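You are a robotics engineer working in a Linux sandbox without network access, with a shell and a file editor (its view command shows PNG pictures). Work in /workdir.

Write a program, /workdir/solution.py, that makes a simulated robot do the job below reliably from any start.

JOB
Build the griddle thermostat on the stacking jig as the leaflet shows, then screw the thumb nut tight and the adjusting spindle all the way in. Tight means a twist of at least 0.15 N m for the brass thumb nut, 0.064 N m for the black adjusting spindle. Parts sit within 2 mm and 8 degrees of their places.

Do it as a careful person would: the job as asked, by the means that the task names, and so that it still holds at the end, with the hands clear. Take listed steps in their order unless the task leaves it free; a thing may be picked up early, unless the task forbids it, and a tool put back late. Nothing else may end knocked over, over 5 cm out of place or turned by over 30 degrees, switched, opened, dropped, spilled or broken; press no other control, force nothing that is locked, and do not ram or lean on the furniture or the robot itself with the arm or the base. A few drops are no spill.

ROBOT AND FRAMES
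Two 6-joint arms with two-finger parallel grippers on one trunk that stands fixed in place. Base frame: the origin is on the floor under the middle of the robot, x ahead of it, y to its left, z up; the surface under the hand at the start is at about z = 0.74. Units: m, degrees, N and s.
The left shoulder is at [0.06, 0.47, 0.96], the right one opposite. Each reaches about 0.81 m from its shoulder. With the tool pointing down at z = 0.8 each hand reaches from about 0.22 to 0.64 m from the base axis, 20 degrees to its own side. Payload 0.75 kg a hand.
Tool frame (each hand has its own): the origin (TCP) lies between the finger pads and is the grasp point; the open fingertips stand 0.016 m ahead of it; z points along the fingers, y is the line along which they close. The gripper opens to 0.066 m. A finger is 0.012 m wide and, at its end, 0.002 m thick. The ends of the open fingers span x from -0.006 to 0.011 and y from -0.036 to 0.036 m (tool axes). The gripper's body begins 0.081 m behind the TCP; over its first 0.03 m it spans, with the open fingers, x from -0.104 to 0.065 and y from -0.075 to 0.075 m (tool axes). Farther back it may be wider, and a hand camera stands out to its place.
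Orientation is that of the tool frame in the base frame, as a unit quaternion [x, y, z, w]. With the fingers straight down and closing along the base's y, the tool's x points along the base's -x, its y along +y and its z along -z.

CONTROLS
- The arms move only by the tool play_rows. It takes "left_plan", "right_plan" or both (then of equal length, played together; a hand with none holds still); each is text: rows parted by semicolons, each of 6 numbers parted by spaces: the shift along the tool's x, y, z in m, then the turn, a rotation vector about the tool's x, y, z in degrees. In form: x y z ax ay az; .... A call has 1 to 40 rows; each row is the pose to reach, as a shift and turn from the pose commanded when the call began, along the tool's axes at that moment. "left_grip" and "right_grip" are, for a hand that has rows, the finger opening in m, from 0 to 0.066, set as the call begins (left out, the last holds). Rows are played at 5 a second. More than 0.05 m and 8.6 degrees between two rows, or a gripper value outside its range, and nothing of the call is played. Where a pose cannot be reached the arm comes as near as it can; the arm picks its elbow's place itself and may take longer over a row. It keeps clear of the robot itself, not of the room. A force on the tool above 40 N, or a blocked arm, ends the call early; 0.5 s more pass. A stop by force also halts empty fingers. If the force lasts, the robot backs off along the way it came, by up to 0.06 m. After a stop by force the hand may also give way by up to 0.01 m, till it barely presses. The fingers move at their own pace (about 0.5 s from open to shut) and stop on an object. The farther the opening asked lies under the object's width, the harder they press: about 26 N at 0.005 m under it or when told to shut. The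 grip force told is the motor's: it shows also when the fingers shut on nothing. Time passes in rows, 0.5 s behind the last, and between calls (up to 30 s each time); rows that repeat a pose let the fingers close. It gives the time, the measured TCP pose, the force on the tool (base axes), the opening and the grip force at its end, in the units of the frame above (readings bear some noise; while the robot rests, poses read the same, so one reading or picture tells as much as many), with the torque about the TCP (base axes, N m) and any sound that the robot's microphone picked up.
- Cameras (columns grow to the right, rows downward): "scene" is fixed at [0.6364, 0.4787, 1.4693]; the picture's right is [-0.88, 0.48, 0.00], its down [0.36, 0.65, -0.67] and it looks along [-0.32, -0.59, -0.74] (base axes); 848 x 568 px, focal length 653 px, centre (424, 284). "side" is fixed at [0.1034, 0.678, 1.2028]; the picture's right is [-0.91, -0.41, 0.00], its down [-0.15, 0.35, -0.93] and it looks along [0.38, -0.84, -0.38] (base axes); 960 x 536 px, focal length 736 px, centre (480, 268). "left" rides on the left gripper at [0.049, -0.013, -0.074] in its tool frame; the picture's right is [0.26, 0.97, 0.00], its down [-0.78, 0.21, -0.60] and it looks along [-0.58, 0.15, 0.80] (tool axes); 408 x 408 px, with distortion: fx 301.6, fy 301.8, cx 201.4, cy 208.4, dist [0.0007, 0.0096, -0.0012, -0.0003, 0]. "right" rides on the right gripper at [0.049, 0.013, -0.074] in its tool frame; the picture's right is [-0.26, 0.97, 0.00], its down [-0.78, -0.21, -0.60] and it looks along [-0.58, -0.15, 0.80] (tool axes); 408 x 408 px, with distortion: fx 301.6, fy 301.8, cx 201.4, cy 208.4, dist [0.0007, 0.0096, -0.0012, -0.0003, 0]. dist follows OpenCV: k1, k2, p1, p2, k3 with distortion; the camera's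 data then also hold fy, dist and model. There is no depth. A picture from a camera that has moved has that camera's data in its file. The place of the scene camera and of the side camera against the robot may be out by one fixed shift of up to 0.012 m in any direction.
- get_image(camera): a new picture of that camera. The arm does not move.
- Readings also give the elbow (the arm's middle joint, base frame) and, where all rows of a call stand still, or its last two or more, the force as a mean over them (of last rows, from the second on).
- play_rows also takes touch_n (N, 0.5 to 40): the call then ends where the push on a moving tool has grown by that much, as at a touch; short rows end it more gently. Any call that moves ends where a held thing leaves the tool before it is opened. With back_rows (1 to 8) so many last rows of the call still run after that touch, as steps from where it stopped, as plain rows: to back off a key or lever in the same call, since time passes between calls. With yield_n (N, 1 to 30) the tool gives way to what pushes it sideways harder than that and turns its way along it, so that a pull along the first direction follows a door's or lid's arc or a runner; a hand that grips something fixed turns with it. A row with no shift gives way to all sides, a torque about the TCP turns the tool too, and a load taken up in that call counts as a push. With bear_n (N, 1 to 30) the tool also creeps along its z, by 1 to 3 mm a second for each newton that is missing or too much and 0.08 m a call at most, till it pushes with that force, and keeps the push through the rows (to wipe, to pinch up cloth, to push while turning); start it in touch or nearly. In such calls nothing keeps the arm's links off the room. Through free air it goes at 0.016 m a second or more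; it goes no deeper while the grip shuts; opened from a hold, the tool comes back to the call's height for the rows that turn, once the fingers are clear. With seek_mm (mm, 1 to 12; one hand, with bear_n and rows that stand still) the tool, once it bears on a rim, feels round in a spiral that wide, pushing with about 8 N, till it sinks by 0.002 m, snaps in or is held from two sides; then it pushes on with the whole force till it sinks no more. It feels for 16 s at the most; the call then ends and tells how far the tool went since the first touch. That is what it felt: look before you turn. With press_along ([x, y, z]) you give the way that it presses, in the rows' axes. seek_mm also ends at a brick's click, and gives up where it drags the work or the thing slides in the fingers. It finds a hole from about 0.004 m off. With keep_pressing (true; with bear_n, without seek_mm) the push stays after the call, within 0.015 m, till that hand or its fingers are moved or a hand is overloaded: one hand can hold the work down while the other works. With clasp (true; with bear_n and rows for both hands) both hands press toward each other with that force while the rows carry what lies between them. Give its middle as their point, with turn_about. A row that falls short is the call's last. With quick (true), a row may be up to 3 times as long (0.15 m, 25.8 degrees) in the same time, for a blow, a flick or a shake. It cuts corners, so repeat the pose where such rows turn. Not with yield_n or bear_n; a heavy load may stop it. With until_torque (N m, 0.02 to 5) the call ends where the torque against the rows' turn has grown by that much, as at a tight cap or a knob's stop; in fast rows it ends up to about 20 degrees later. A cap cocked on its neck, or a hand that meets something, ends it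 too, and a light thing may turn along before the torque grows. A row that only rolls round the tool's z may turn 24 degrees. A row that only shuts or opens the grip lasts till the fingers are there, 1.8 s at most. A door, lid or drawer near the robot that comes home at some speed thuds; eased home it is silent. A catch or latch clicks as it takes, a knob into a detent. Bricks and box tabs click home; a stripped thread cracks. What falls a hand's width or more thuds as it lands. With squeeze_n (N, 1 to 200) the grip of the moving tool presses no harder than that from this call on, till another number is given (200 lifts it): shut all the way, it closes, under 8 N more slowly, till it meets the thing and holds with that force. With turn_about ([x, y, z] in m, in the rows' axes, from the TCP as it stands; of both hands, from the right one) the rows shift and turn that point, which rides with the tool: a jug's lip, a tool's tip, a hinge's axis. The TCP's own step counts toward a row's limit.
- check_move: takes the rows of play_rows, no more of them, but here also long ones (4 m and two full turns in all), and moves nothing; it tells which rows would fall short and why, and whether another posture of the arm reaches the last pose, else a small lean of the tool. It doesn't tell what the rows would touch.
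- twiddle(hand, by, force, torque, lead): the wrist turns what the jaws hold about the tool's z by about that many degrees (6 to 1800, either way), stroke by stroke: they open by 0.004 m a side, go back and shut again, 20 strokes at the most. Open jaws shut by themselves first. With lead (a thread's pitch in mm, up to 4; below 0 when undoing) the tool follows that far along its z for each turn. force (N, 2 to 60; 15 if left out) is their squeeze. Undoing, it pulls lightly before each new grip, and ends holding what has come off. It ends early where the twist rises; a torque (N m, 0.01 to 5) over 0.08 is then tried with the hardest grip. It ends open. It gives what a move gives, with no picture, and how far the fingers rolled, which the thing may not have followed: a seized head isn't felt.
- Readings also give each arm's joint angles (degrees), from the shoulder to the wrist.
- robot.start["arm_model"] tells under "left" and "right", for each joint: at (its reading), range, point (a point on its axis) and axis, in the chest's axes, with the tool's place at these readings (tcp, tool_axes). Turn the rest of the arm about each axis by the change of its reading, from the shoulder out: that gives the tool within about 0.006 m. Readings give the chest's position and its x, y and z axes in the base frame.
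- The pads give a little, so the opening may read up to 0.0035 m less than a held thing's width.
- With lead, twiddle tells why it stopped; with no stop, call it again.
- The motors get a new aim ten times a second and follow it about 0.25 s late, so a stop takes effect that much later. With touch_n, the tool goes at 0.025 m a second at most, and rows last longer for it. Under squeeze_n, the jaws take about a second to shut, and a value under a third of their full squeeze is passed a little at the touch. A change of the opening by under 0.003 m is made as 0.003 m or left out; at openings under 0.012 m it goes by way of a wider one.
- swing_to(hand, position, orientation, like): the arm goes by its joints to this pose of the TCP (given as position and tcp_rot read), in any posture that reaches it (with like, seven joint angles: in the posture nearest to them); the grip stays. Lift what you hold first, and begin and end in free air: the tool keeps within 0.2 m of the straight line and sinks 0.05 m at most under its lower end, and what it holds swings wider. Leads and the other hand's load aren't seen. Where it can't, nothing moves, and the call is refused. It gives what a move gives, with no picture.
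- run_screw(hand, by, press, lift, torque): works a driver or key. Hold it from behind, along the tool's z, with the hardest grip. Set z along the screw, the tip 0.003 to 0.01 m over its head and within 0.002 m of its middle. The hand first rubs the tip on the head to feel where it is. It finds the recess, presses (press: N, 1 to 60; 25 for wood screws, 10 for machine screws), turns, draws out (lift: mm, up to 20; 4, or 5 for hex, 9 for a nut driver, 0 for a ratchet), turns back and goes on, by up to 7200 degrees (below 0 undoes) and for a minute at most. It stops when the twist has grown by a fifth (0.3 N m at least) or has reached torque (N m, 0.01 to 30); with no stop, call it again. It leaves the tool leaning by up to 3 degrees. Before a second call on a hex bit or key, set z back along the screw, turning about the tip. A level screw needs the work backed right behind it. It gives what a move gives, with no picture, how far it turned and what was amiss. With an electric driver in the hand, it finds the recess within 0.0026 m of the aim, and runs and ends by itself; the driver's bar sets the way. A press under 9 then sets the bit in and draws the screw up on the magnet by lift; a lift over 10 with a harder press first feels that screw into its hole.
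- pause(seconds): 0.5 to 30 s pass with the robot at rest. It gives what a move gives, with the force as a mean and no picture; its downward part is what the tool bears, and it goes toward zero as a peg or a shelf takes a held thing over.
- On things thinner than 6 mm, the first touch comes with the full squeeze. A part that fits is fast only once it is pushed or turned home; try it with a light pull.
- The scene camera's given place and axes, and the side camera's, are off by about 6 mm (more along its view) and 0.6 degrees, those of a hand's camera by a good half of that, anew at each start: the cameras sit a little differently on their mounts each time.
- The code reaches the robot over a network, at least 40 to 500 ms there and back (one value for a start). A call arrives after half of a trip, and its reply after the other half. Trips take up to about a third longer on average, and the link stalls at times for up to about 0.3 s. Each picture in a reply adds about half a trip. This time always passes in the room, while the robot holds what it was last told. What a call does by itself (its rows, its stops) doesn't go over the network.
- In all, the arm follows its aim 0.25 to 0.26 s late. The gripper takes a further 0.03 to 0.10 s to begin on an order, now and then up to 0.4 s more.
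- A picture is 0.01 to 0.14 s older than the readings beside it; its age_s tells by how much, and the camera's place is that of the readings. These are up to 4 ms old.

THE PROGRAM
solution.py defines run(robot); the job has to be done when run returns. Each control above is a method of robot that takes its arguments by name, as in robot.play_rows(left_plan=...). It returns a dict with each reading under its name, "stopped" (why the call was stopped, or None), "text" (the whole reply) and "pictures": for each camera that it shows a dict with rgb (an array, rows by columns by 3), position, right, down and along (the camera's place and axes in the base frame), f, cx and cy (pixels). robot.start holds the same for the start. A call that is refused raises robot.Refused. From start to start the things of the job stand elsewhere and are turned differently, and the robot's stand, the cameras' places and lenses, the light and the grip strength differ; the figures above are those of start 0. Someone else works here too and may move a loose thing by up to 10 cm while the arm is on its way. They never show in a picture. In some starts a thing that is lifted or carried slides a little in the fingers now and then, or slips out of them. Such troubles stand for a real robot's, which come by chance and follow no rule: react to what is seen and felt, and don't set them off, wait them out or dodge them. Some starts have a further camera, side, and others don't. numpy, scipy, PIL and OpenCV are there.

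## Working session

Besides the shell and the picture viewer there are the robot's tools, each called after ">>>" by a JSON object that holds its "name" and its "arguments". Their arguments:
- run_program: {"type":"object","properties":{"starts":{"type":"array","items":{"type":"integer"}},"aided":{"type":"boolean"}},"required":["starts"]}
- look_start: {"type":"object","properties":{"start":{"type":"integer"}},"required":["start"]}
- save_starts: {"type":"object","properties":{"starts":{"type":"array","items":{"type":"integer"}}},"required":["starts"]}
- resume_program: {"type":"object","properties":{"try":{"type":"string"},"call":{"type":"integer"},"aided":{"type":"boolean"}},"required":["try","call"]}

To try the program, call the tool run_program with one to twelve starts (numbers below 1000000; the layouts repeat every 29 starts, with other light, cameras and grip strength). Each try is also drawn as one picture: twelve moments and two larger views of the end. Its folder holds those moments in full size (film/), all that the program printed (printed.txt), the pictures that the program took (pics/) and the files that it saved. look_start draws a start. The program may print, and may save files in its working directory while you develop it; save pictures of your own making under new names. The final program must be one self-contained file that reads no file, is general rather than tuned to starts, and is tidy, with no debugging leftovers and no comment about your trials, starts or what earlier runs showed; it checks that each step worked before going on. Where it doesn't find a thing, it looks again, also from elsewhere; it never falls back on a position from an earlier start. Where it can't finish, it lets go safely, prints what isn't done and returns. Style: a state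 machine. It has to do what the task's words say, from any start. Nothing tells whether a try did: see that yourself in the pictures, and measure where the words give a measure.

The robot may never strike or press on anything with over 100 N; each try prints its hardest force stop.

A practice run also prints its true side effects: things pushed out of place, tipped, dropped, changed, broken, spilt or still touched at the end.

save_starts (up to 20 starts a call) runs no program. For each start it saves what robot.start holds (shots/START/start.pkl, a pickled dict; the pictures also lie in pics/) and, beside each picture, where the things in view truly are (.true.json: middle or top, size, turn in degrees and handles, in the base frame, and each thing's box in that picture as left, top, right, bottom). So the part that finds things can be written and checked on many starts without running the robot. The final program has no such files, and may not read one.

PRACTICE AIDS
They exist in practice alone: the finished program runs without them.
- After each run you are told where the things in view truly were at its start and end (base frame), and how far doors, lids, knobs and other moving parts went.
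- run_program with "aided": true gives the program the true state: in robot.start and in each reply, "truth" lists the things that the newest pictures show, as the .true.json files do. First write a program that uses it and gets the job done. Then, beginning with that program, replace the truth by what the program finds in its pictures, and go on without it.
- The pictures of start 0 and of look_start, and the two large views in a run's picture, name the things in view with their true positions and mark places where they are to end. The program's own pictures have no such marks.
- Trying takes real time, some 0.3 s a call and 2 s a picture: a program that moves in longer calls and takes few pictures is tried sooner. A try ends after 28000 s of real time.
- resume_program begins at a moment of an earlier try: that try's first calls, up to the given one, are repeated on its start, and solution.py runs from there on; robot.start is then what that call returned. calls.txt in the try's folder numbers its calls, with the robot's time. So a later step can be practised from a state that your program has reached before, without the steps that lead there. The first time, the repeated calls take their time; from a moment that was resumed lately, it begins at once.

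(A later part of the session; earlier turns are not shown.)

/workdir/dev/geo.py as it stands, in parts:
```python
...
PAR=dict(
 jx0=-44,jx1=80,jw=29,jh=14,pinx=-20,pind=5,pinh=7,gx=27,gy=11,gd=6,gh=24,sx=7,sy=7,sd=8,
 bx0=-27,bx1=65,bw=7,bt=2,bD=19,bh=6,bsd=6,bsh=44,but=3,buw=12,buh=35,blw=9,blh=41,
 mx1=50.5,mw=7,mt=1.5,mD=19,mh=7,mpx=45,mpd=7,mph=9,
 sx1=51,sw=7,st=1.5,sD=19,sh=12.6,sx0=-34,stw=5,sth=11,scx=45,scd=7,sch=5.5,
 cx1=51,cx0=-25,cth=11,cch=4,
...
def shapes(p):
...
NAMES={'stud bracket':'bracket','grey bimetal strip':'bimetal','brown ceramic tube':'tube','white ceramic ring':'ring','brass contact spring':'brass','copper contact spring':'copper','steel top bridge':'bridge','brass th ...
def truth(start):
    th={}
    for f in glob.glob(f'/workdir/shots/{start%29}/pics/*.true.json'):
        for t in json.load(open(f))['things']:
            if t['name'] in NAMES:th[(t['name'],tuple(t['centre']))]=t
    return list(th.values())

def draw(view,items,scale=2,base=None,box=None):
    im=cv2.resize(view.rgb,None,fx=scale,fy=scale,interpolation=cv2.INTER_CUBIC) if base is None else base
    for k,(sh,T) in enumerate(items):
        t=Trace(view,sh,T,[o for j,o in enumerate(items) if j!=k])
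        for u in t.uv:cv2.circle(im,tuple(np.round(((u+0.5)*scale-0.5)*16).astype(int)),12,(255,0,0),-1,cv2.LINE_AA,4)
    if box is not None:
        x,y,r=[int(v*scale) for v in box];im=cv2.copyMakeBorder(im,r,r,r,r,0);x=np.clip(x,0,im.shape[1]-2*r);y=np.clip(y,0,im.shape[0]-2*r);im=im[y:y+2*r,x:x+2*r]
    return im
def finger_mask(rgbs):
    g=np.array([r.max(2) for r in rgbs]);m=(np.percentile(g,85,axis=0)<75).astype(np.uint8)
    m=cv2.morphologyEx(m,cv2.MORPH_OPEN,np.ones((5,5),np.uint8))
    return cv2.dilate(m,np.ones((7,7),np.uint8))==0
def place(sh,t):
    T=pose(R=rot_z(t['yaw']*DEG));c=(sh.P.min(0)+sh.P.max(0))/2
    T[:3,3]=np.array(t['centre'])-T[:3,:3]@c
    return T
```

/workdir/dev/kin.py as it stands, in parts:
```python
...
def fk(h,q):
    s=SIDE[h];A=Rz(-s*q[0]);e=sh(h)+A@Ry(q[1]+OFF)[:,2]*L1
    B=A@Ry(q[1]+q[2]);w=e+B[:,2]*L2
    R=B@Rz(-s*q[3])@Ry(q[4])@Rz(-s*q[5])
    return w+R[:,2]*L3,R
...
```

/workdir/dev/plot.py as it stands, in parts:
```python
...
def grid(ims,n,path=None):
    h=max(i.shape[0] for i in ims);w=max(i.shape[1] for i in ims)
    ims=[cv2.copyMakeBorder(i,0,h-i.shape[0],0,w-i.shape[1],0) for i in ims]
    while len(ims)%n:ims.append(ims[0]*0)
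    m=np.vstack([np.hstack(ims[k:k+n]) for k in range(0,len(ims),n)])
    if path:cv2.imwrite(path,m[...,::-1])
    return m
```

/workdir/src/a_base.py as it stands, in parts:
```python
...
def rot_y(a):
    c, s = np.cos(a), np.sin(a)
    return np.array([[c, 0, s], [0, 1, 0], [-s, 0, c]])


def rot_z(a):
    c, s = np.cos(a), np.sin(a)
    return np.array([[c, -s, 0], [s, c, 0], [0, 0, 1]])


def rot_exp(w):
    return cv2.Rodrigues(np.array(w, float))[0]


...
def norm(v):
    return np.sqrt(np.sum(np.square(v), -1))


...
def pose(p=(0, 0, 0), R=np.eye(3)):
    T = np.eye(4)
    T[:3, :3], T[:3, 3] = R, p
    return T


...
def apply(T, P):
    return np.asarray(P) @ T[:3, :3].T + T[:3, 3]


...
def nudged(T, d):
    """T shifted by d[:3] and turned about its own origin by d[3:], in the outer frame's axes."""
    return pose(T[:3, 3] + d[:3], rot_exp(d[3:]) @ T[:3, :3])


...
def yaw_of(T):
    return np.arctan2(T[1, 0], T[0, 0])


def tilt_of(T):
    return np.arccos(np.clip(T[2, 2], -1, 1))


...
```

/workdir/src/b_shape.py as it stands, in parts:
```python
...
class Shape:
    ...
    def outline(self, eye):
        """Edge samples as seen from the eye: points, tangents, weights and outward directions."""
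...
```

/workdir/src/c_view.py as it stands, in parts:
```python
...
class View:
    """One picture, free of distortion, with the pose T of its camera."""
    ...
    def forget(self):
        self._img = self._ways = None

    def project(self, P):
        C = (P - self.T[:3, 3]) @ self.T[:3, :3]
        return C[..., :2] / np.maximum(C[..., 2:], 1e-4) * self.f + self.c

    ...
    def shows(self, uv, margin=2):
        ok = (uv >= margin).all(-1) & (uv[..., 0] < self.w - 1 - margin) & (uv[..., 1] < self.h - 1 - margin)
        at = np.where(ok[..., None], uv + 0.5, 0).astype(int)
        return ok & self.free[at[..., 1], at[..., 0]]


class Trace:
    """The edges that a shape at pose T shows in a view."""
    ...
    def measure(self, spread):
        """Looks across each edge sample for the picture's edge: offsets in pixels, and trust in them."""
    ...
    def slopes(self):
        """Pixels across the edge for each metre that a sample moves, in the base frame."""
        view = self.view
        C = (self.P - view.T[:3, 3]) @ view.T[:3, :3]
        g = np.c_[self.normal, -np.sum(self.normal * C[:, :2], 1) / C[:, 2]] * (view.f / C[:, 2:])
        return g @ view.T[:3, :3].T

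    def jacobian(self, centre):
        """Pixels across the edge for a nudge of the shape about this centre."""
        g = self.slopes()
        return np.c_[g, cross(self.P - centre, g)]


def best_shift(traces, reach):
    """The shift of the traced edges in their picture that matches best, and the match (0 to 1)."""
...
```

View /workdir/v/a.png

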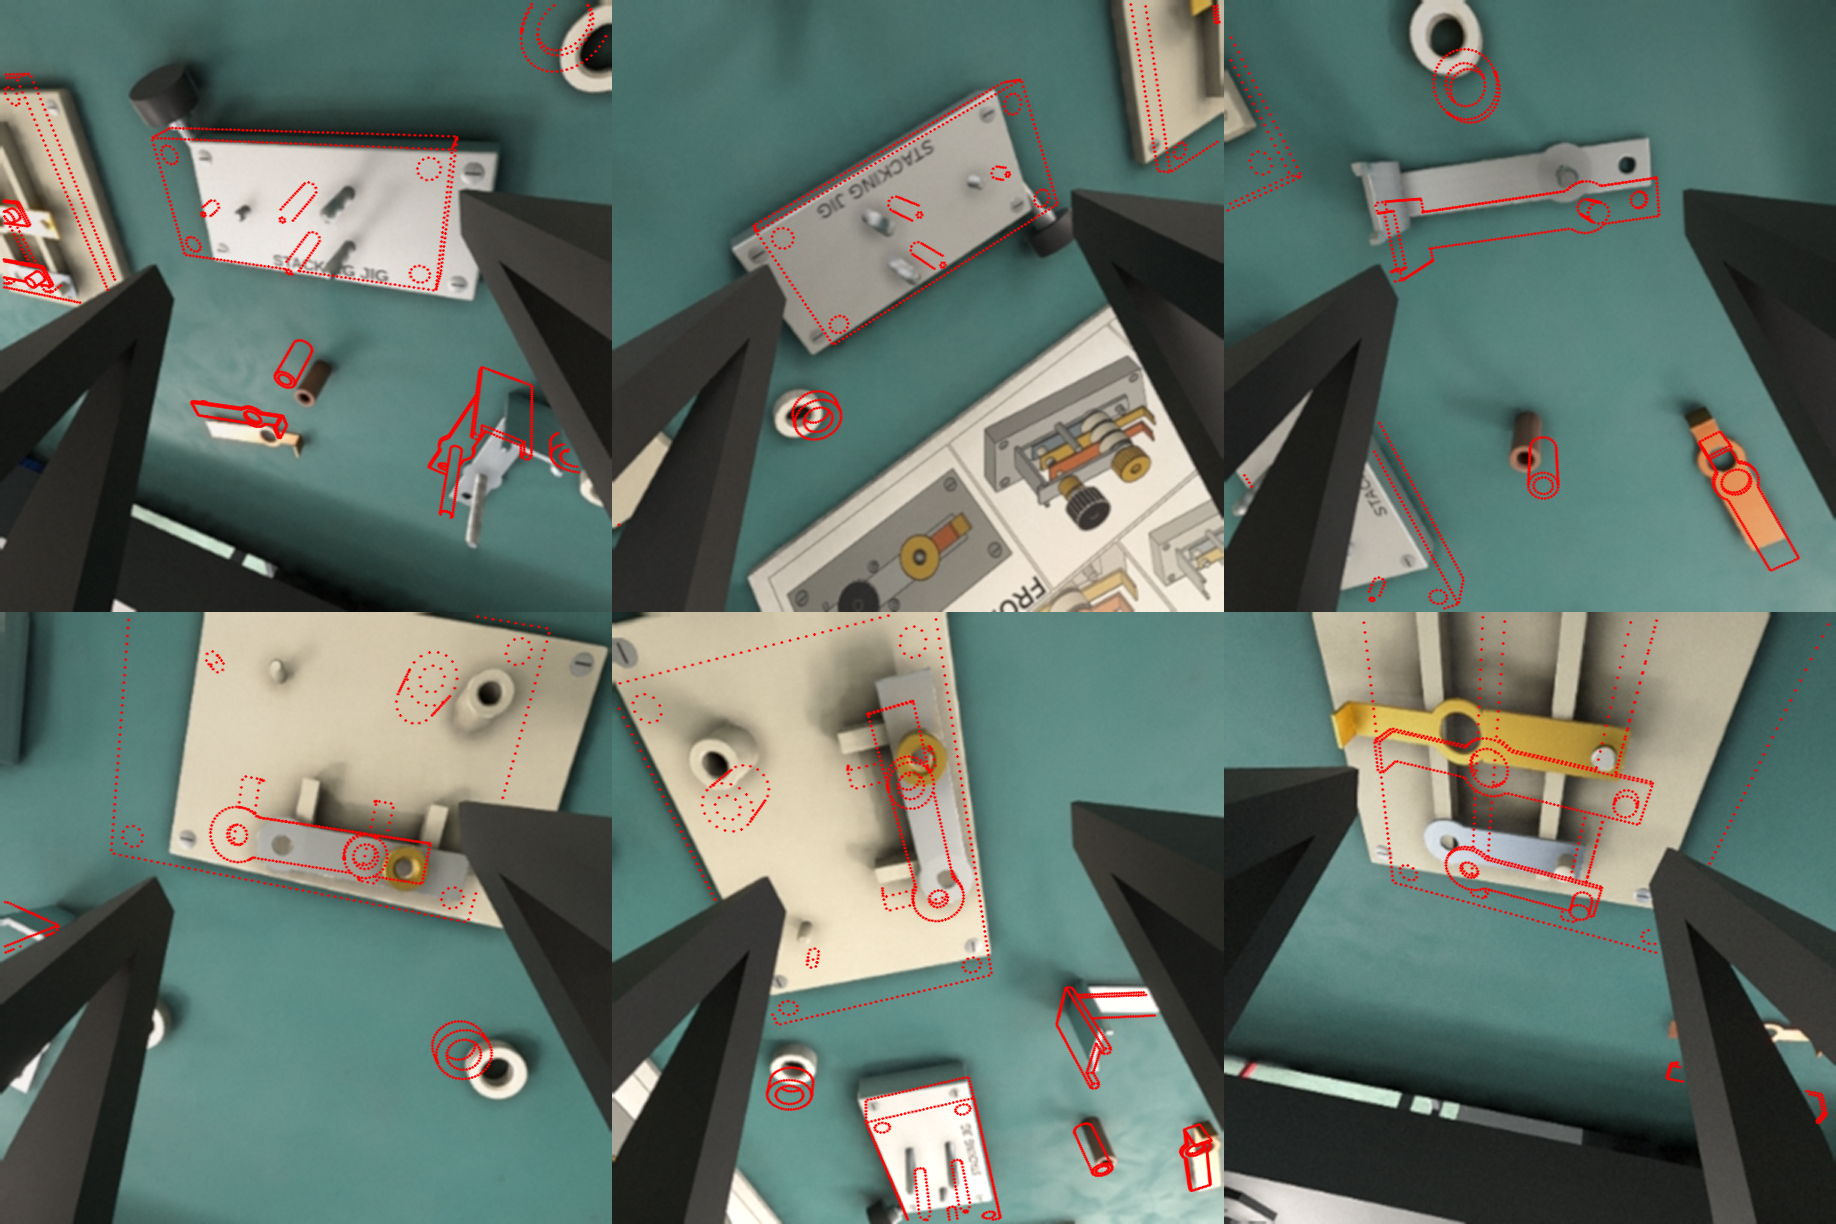

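```bash
cd /workdir/dev && cat > ba.py <<'EOF'
from geo import *
import kin
from scipy.optimize import least_squares
Rm=rot_z(-np.pi/2)
OWN={'jig':'j pin g sx sy sd','bracket':'b pinx','bimetal':'m','brass':'sx1 sw st sD sh sx0 stw sth scx scd sch','copper':'c sw st sD sh stw scx scd','bridge':'tx1 tw tt tD th tb','tube':'u','ring':'rD rd rh','nut':'n','spindle':'k','rack':'rk rl rsx sd','tray':'tr tp ts rkh rlw rlh rsx sd'}
class Obj:
    def __init__(s,n,T,sig,T0=None):s.n=n;s.T=T;s.T0=T.copy();s.sig=np.array(sig,float)
def load(run,start,off):
    L=pickle.load(open(f'/workdir/runs/{run}/log.pkl','rb'))
    S={k:f() for k,f in shapes(PAR).items()}
    O=[]
    for t in truth(start):
        n=NAMES[t['name']];T=place(S[n],t);sig=[.3*MM,.3*MM,.3*MM,.1*DEG,.1*DEG,.5*DEG]
        if n=='spindle':continue
        if n=='copper':
            T[:3,:3]=T[:3,:3]@rot_y(-3*DEG);T[:3,3]=np.array(t['centre'])-T[:3,:3]@S[n].centre;sig=[.5*MM,.5*MM,1*MM,1*DEG,1*DEG,.5*DEG]
        elif t['tilt']>0:sig=[1*MM]*3+[2*DEG]*3
        else:
            T[2,3]=t['foot_top_z'][0];sig[2]=0.02*MM if T[2,3]<0.7405 else 0.5*MM
        if n in('ring','tube','nut'):sig[5]=0.01*DEG
        O.append(Obj(n,T,sig))
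    fs=[5*MM,5*MM,0.02*MM,0.02*DEG,0.02*DEG,0.1*DEG]
    O+=[Obj('jig',pose(np.array((0.487,-0.004,0.754))+off,Rm),[5*MM,5*MM,1*MM]+fs[3:]),Obj('rack',pose(np.array((0.471,0.175,0.74))+off,Rm),fs),Obj('tray',pose(np.array((0.488,-0.226,0.74))+off,Rm),fs)]
    M={h:finger_mask([l['pic']['rgb'] for l in L if l['h']==h]) for h in('left','right')}
    V=[]
    for l in L:
        v=View(l['pic']);v.free=M[l['h']];v.T0=v.T.copy();v.Tr=v.T.copy();v.l=l;v.sig=np.array([6*MM]*3+[2*DEG]*3);V.append(v)
    return V,O
def traces(v,O,S,every=1):
    vis=[o for o in O if v.shows(v.project(apply(o.T,S[o.n].P[::5]))).any() and norm(o.T[:3,3]-v.T[:3,3])<0.4]
    out=[]
    for o in vis:
        t=Trace(v,S[o.n],o.T,[(S[p.n],p.T) for p in vis if p is not o],every);t.o=o
        if len(t.uv)>5:out.append(t)
    return out
def fitcam(v,O,S,spreads,reach=0):
    ts=traces(v,O,S,2)
    if not ts:return 0
    if reach:
        d,sc=best_shift(ts,reach)
        v.T=nudged(v.T,np.r_[0,0,0,v.T[:3,:3]@np.array([d[1],-d[0],0])/v.f]);ts=traces(v,O,S,2)
        if not ts:return 0
    for sp in spreads:
        H=np.diag(1/v.sig**2);g=H@gap(v.T0,v.T)
        for t in ts:
            t.place(t.o.T);r,w=t.measure(sp);J=-t.jacobian(v.T[:3,3]);w=w/(sp*sp)*0.3
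            H=H+J.T@(J*w[:,None]);g=g+J.T@(w*r)
        v.T=nudged(v.T,np.linalg.solve(H,g))
    v.H=H
    return np.concatenate([t.match for t in ts]).mean()
def joint(sets,par,spread,keys,psig):
    B=shapes(par);S={k:f() for k,f in B.items()};dS={}
    for i,k in enumerate(keys):
        for n,pre in OWN.items():
            if any(k.startswith(p) for p in pre.split()):
                for eps in(1e-3,-1e-3):
                    s=shapes({**par,k:par[k]+eps})[n]()
                    if len(s.P)==len(S[n].P) and len(s.flanks and s.flanks[1])==len(S[n].flanks and S[n].flanks[1]) and np.abs(s.P-S[n].P).max()<2e-5:dS.setdefault(n,[]).append((i,s,eps));break
    N=len(keys)+1+sum(6*(len(V)+len(O)) for V,O in sets);H=np.zeros((N,N));g=np.zeros(N);at=len(keys)+1
    for i,k in enumerate(keys):H[i,i]=1/psig**2;g[i]=(PAR[k]-par[k])/psig**2
    H[at-1,at-1]=1;g[at-1]=-par.get('bias',0)
    for V,O in sets:
        for x in V+O:
            x.i=np.arange(at,at+6);at+=6;H[x.i,x.i]+=1/x.sig**2;g[x.i]+=gap(x.T0,x.T)/x.sig**2
    ms=[]
    for V,O in sets:
        for v in V:
            if getattr(v,'bad',0):continue
            for t in traces(v,O,S):
                r,w=t.measure(spread);w=w/spread**2*0.1;o=t.o;ms.append(t.match)
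                sl=t.slopes()@o.T[:3,:3];eye=apply(inv(o.T),v.T[:3,3]);cols=[];ii=[]
                for i,s,eps in dS.get(o.n,[]):
                    cols.append(((s.outline(eye)[0][t.index]-t.own)*sl).sum(1)/eps);ii.append(i)
                b=np.sign((t.own_out*sl).sum(1));r=r-b*par.get('bias',0)
                J=np.c_[-t.jacobian(v.T[:3,3]),t.jacobian(o.T[:3,3]),np.array(cols).reshape(-1,len(r)).T,b];ii=np.r_[v.i,o.i,ii,len(keys)].astype(int)
                H[np.ix_(ii,ii)]+=J.T@(J*w[:,None]);g[ii]+=J.T@(w*r)
    d=np.linalg.solve(H,g)
    for i,k in enumerate(keys):par[k]+=d[i]
    par['bias']=par.get('bias',0)+d[len(keys)]
    for V,O in sets:
        for x in V+O:x.T=nudged(x.T,d[x.i])
        for v in V:v.H=H[np.ix_(v.i,v.i)]
    return np.concatenate(ms).mean(),np.sqrt(np.diag(np.linalg.inv(H)))[:len(keys)]
def kinfit(V,verbose=True):
    for h in('left','right'):
        W=[v for v in V if v.l['h']==h]
        if not W:continue
        def pred(x,v):
            p,R=kin.fk(h,v.l['q']+x[:6]);p0,R0=kin.fk(h,v.l['q'])
            return pose(p,R)@inv(pose(p0,R0))@v.Tr@pose(x[6:9],rot_exp(x[9:12]))
        G=[v for v in W if v.sc>0.4]
        def res(x):
            return np.concatenate([np.linalg.cholesky(np.linalg.inv(np.linalg.inv(v.H)+np.diag(np.array([2*MM]*3+[0.6*DEG]*3)**2))).T@gap(pred(x,v),v.T) for v in G]+[x/np.array([2*DEG]*6+[4*MM]*3+[.4*DEG]*3)])
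        x=least_squares(res,np.zeros(12),loss='soft_l1',x_scale=0.01).x
        if verbose:print(h,len(G),x[:6]/DEG,x[6:9]/MM,x[9:]/DEG)
        for v in W:v.T0=pred(x,v);v.sig=np.array([3*MM]*3+[1*DEG]*3)
if __name__=='__main__':
    sets=[load('008_start0',0,np.zeros(3)),load('008_start6',6,np.array([0,-0.05,0]))]
    par=dict(PAR);S={k:f() for k,f in shapes(par).items()}
    for V,O in sets:
        for it in range(2):
            for v in V:
                v.T=v.T0.copy();v.sc=fitcam(v,O,S,[6,6,4,4,3,3,2,2],45 if it==0 else 15);v._ways=None
            print(np.array([v.sc for v in V]));kinfit(V)
    for sp in(5,4,3,3,2,2):
        print(sp,joint(sets,par,sp,[k for k in PAR if k[:2] in('jx','jw','rk','rl','tr','tp','ts','gx','gy')],2)[0])
    for V,O in sets:
        for v in V:v.forget()
    pickle.dump((sets,par),open('ba1.pkl','wb'))
    print({k:round(float(v),1) for k,v in par.items() if v!=PAR.get(k)})
EOF
time python ba.py
```

```text
[0.65 0.63 0.52 0.75 0.61 0.64 0.54 0.55 0.55 0.63 0.69 0.53 0.64 0.58 0.63 0.65 0.71 0.66 0.5  0.62 0.55 0.53 0.6  0.52 0.56 0.57 0.55 0.76 0.77 0.71 0.68 0.65 0.67 0.46 0.72 0.67 0.62 0.61 0.65
 0.69 0.64 0.68 0.69 0.69 0.66 0.55 0.83 0.82 0.74 0.72 0.69 0.6  0.69 0.56 0.47 0.68 0.64 0.66 0.42]
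left 23 [-1.16 -0.04  0.12  4.01 -0.27 -3.83] [2.61 4.68 1.14] [-0.45  0.2   0.23]
right 36 [ 0.7  -0.81  1.66  0.66 -3.82 -0.02] [ 0.42 -1.05 -0.56] [ 0.03 -0.38 -0.24]
[0.69 0.62 0.6  0.79 0.6  0.63 0.62 0.6  0.58 0.65 0.69 0.67 0.63 0.59 0.62 0.66 0.69 0.68 0.52 0.6  0.57 0.54 0.58 0.47 0.55 0.52 0.59 0.62 0.75 0.74 0.7  0.67 0.65 0.56 0.68 0.49 0.72 0.71 0.66
 0.69 0.66 0.7  0.69 0.72 0.69 0.67 0.81 0.81 0.77 0.73 0.75 0.75 0.67 0.62 0.63 0.67 0.63 0.68 0.54]
left 23 [-1.4  -0.11  0.23  4.61 -0.28 -4.69] [2.75 5.29 1.41] [-0.24  0.22  0.25]
right 36 [ 0.91 -0.97  1.96  0.45 -4.26  0.01] [ 0.41 -1.16  0.22] [ 0.   -0.51 -0.29]
[0.66 0.58 0.68 0.55 0.53 0.61 0.49 0.58 0.59 0.54 0.49 0.72 0.61 0.69 0.55 0.5  0.54 0.5  0.6  0.5  0.49 0.49 0.53 0.56 0.51 0.49 0.66 0.53 0.57 0.57 0.59 0.52 0.58 0.6  0.57 0.51 0.58 0.81 0.75
 0.67 0.71 0.76 0.68 0.61 0.73 0.68 0.73 0.75 0.74 0.79 0.77 0.68 0.75 0.65 0.75 0.75 0.52 0.59 0.63 0.57]
left 20 [ 0.23  0.46 -0.83 -0.44  1.02  1.6 ] [-0.64 -0.63 -4.44] [0.18 0.34 0.15]
right 40 [-0.07 -0.41  0.8   1.43 -1.32  0.16] [ 0.2   3.16 -1.62] [0.18 0.13 0.11]
[0.63 0.58 0.68 0.56 0.47 0.59 0.46 0.59 0.59 0.52 0.48 0.71 0.62 0.69 0.52 0.47 0.52 0.48 0.59 0.49 0.49 0.5  0.53 0.55 0.51 0.48 0.68 0.53 0.56 0.54 0.6  0.55 0.57 0.57 0.57 0.49 0.56 0.81 0.75
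 0.69 0.71 0.77 0.68 0.62 0.74 0.68 0.73 0.75 0.75 0.78 0.76 0.68 0.75 0.66 0.75 0.75 0.48 0.58 0.63 0.52]
left 20 [ 0.24  0.49 -0.9  -0.48  1.12  1.67] [-0.97 -0.78 -4.65] [0.14 0.41 0.17]
right 40 [-0.09 -0.5   0.94  1.6  -1.46  0.19] [ 0.64  3.64 -1.34] [0.33 0.07 0.05]
5 0.7762225104374201
4 0.780614918640301
3 0.7594858485155507
3 0.775114527595975
2 0.7414950232584594
2 0.7550644820436739
{'jx0': -44.0, 'jx1': 79.8, 'jw': 28.8, 'gx': 27.8, 'gy': 11.6, 'rkx': 61.9, 'rky': 67.8, 'rkh': 7.8, 'rlx': 19.0, 'rlw': 2.2, 'rly': 53.3, 'rlh': 17.0, 'trx': 70.1, 'try_': 50.1, 'trx0': -18.0, 'trx1': 28.2, 'trl0': -40.2, 'trl1': -12.0, 'tpx': -37.5, 'tpy': 22.2, 'tpd': 4.0, 'tph': 16.2, 'tsx': 32.1, 'tsy': 22.1, 'tsd': 13.6, 'tsi': 7.2, 'tsh': 30.2, 'bias': 0.0}
real	0m32.340s
user	0m30.959s
sys	0m1.413s
```

```bash
cd /workdir/dev && cat > ba2.py <<'EOF'
from ba import *
sets,par=pickle.load(open('ba1.pkl','rb'))
S={k:f() for k,f in shapes(par).items()}
for (V,O),st in zip(sets,(0,6)):
    t=[t for t in truth(st) if 'spindle' in t['name']][0];print(t)
    best=None
    for yaw in range(0,360,10):
        T=pose(R=rot_z(yaw*DEG)@rot_y(t['tilt']*DEG));T[:3,3]=np.array(t['centre'])-T[:3,:3]@S['spindle'].centre
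        sc=0
        for v in V:
            tr=Trace(v,S['spindle'],T,(),2)
            if len(tr.uv)>20 and norm(v.T[:3,3]-T[:3,3])<0.25:tr.measure(3);sc+=tr.match.mean()
        if best is None or sc>best[0]:best=(sc,yaw,T)
    print(best[:2]);O.append(Obj('spindle',best[2],[.5*MM]*3+[1*DEG,1*DEG,5*DEG]))
keys=[k for k in PAR]
for sp in(3,3,2,2,1.5,1.5,1.2,1.2,1,1):
    m,sd=joint(sets,par,sp,keys,1.5);print(sp,m,par['bias'])
for V,O in sets:
    for v in V:v.forget()
pickle.dump((sets,par),open('ba2.pkl','wb'))
print('  '.join('%s=%.2f(%.2f)'%(k,par[k],s) for k,s in zip(keys,sd)))
for V,O in sets:
    for o in O:print(o.n,o.T[:3,3]*1000,'yaw %.1f tilt %.1f'%(yaw_of(o.T)/DEG,tilt_of(o.T)/DEG),gap(o.T,o.T0)[:3]*1000)
EOF
time python ba2.py
```

```text
{'name': 'black adjusting spindle', 'centre': [0.528, 0.043, 0.749], 'size': [0.026, 0.025, 0.036], 'yaw': 97.0, 'tilt': 67, 'foot_top_z': [0.73, 0.767], 'box': [95, 205, 115, 235]}
(np.float64(9.066317383493661), 10)
{'name': 'black adjusting spindle', 'centre': [0.427, -0.169, 0.752], 'size': [0.026, 0.025, 0.036], 'yaw': -22.0, 'tilt': 90, 'foot_top_z': [0.735, 0.77]}
(np.float64(9.668266947826686), 250)
3 0.7823496135696009 -0.5075219764006302
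3 0.8048890307536697 -0.497399748279332
2 0.7854472687956319 -0.2986275703473006
2 0.8019861979943826 -0.30527966547421137
1.5 0.7695347468662134 -0.2427713315538273
1.5 0.7836623153040823 -0.2508876026618871
1.2 0.7565731355995161 -0.20788003120582638
1.2 0.7654211556148661 -0.2065107770831104
1 0.7404854679684377 -0.16728122082026545
1 0.7458872171185613 -0.16439404587737635
jx0=-44.51(0.23)  jx1=79.36(0.23)  jw=28.95(0.04)  jh=13.07(0.12)  pinx=-20.57(0.15)  pind=4.93(0.27)  pinh=5.66(0.32)  gx=27.46(0.23)  gy=11.64(0.07)  gd=5.88(0.12)  gh=22.24(0.19)  sx=6.87(0.09)  sy=6.95(0.09)  sd=7.40(0.09)  bx0=-28.55(0.12)  bx1=63.69(0.10)  bw=8.12(0.04)  bt=1.56(0.12)  bD=20.51(0.18)  bh=5.65(0.19)  bsd=3.85(0.11)  bsh=42.01(0.26)  but=2.53(0.09)  buw=12.03(0.06)  buh=29.59(0.19)  blw=8.83(0.13)  blh=34.45(0.20)  mx1=50.22(0.15)  mw=8.14(0.05)  mt=0.53(0.15)  mD=20.01(0.15)  mh=6.30(0.23)  mpx=44.05(0.14)  mpd=7.28(0.13)  mph=8.15(0.21)  sx1=50.44(0.14)  sw=8.23(0.03)  st=0.43(0.08)  sD=20.10(0.10)  sh=12.38(0.10)  sx0=-35.08(0.14)  stw=5.10(0.04)  sth=10.30(0.27)  scx=44.21(0.16)  scd=6.94(0.18)  sch=4.25(0.22)  cx1=50.30(0.13)  cx0=-25.95(0.12)  cth=10.22(0.28)  cch=3.14(0.82)  tx1=66.10(0.17)  tw=8.17(0.05)  tt=1.33(0.16)  tD=19.77(0.16)  th=6.91(0.21)  tbx=44.14(0.14)  tbd=14.73(0.13)  tbh=10.46(0.18)  tbi=7.52(0.27)  uD=11.99(0.09)  ud=6.45(0.22)  uh=25.03(0.17)  rD=22.14(0.07)  rd=12.37(0.10)  rh=7.20(0.10)  nD=23.52(0.12)  nd=6.85(0.27)  nh=12.50(0.16)  kD=25.04(0.14)  kh=12.20(0.12)  kl=36.20(0.18)  kd=5.15(0.18)  kcd=10.79(0.23)  kch=5.90(0.15)  ktd=4.74(0.27)  kth=4.33(0.30)  rkx=62.10(0.07)  rky=68.06(0.08)  rkh=7.13(0.09)  rlx=19.06(0.05)  rlw=2.33(0.05)  rly=53.78(0.14)  rlh=16.25(0.11)  rsx=6.95(0.07)  trx=70.09(0.08)  try_=50.09(0.06)  trx0=-17.97(0.17)  trx1=28.42(0.14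)  trl0=-40.04(0.18)  trl1=-11.87(0.17)  tpx=-37.78(0.23)  tpy=22.22(0.18)  tpd=5.10(0.27)  tph=15.69(0.48)  tsx=31.98(0.13)  tsy=22.14(0.12)  tsd=14.01(0.16)  tsi=6.98(0.29)  tsh=29.23(0.19)
bracket [ 342.88 -104.86  740.01] yaw -13.8 tilt 0.0 [ 1.31 -0.46  0.01]
bimetal [429.85 197.64 756.96] yaw -89.9 tilt 0.0 [-0.15  0.13 -0.04]
tube [394.6  -12.43 740.  ] yaw -175.0 tilt 0.1 [-0.4   0.57 -0.  ]
ring [ 548.78 -110.04  740.  ] yaw 30.0 tilt 0.0 [-0.23 -0.05 -0.  ]
brass [471.99 191.85 756.79] yaw -90.0 tilt 0.0 [-0.01 -0.65 -0.21]
ring [ 365.75 -158.9   740.  ] yaw 169.0 tilt 0.0 [-0.24  0.09 -0.  ]
copper [320.91  31.27 741.81] yaw 100.1 tilt 3.5 [-0.31  0.88 -0.01]
ring [ 384.13 -308.93  740.  ] yaw -8.0 tilt 0.0 [ 0.12  0.07 -0.  ]
bridge [ 455.16 -206.52  757.4 ] yaw -88.2 tilt 0.0 [ 0.16 -0.02  0.4 ]
nut [ 586.96 -242.05  740.  ] yaw -34.0 tilt 0.0 [-0.04 -0.05 -0.  ]
jig [491.97  -7.47 753.28] yaw -90.0 tilt 0.0 [ 4.97 -3.47 -0.72]
rack [471.82 175.54 740.  ] yaw -90.0 tilt 0.0 [0.82 0.54 0.  ]
tray [ 491.86 -229.95  740.  ] yaw -90.0 tilt 0.0 [ 3.86 -3.95  0.  ]
spindle [511.27  41.05 741.52] yaw 7.1 tilt 67.2 [-0.41  0.92 -0.44]
bracket [ 569.86 -118.38  740.  ] yaw 94.6 tilt 0.1 [ 0.2   1.54 -0.  ]
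bimetal [429.93 147.35 756.97] yaw -90.1 tilt 0.0 [-0.07 -0.16 -0.03]
tube [ 453.64 -381.05  740.  ] yaw 21.0 tilt 0.0 [-0.36 -0.05  0.  ]
ring [363.52 -10.15 740.  ] yaw -166.0 tilt 0.0 [-0.47 -0.15  0.  ]
brass [467.93 142.25 756.85] yaw -86.7 tilt 0.0 [ 0.37 -0.24 -0.15]
ring [417.02 -61.73 740.  ] yaw 135.0 tilt 0.0 [0.03 0.26 0.  ]
copper [362.16  48.16 741.79] yaw 65.7 tilt 3.3 [ 0.37  0.86 -0.03]
ring [ 326.62 -100.78  740.  ] yaw 176.0 tilt 0.0 [-0.37  0.22  0.  ]
bridge [ 468.23 -239.27  757.37] yaw -79.8 tilt 0.0 [ 0.18 -0.35  0.37]
nut [ 392.15 -190.26  740.  ] yaw 60.0 tilt 0.0 [ 0.15 -0.26  0.  ]
jig [491.79 -57.63 753.22] yaw -90.0 tilt 0.0 [ 4.79 -3.63 -0.78]
rack [471.85 125.29 740.  ] yaw -90.0 tilt 0.0 [ 0.85  0.29 -0.  ]
tray [ 491.76 -280.04  740.  ] yaw -90.0 tilt 0.0 [ 3.76 -4.04  0.  ]
spindle [ 433.07 -152.44  752.11] yaw 66.7 tilt 90.2 [-0.08 -0.35  0.12]
real	0m49.915s
user	0m48.524s
sys	0m0.418s
```

```bash
cd /workdir/dev && cat > show.py <<'EOF'
from ba import *
sets,par=pickle.load(open(sys.argv[1],'rb'))
S={k:f() for k,f in shapes(par).items()}
name=sys.argv[2];n=int(sys.argv[3]);ims=[];c=[]
for V,O in sets:
    for v in V:
        for o in O:
            if o.n==name:
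                P=apply(o.T,S[name].P);uv=v.project(P)
                if v.shows(uv).mean()>0.9:c.append((norm(o.T[:3,3]-v.T[:3,3]),v,O,uv))
c.sort(key=lambda x:x[0])
for d,v,O,uv in c[int(sys.argv[4]) if len(sys.argv)>4 else 0:][:n]:
    m=(uv.min(0)+uv.max(0))/2;r=(uv.max(0)-uv.min(0)).max()/2+5;sc=225/r
    ims+=[draw(v,[],sc,box=(*m,r)),draw(v,[(S[o.n],o.T) for o in O],sc,box=(*m,r))]
grid(ims,4,'/workdir/v/a.png')
EOF
python show.py ba2.pkl bracket 6
```

```text
(no output)
```

View /workdir/v/a.png

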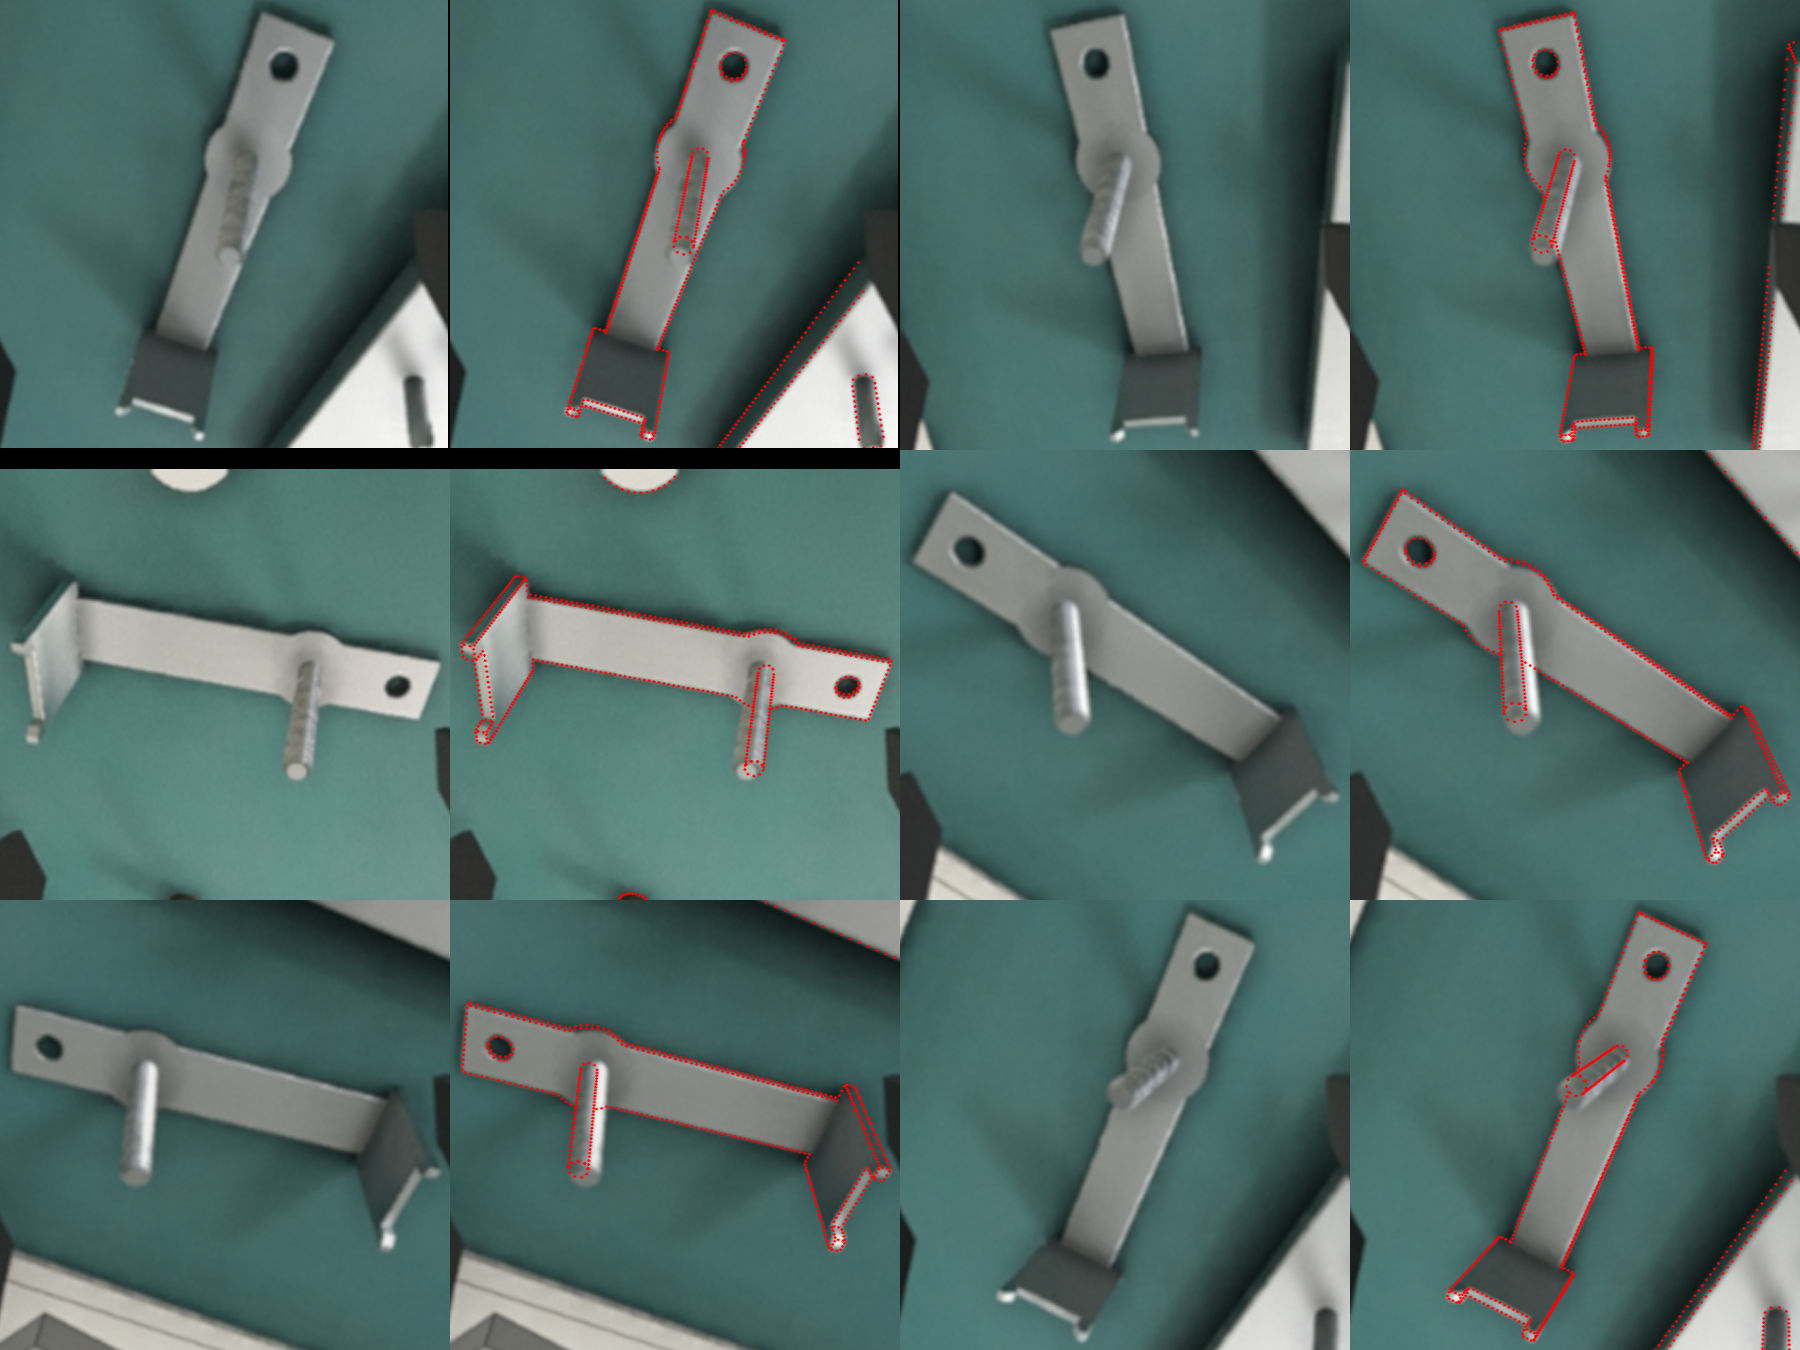

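```bash
cd /workdir/dev && for n in bridge brass spindle bimetal; do python show.py ba2.pkl $n 4; cp ../v/a.png ../v/s_$n.png; done; python -c "
import cv2,numpy as np
a=[cv2.imread('../v/s_%s.png'%n) for n in('bridge','brass','spindle','bimetal')]
w=min(x.shape[1] for x in a)
cv2.imwrite('../v/a.png',np.vstack([x[:,:w] for x in a[:2]]));cv2.imwrite('../v/b.png',np.vstack([x[:,:w] for x in a[2:]]))"
```

```text
(no output)
```

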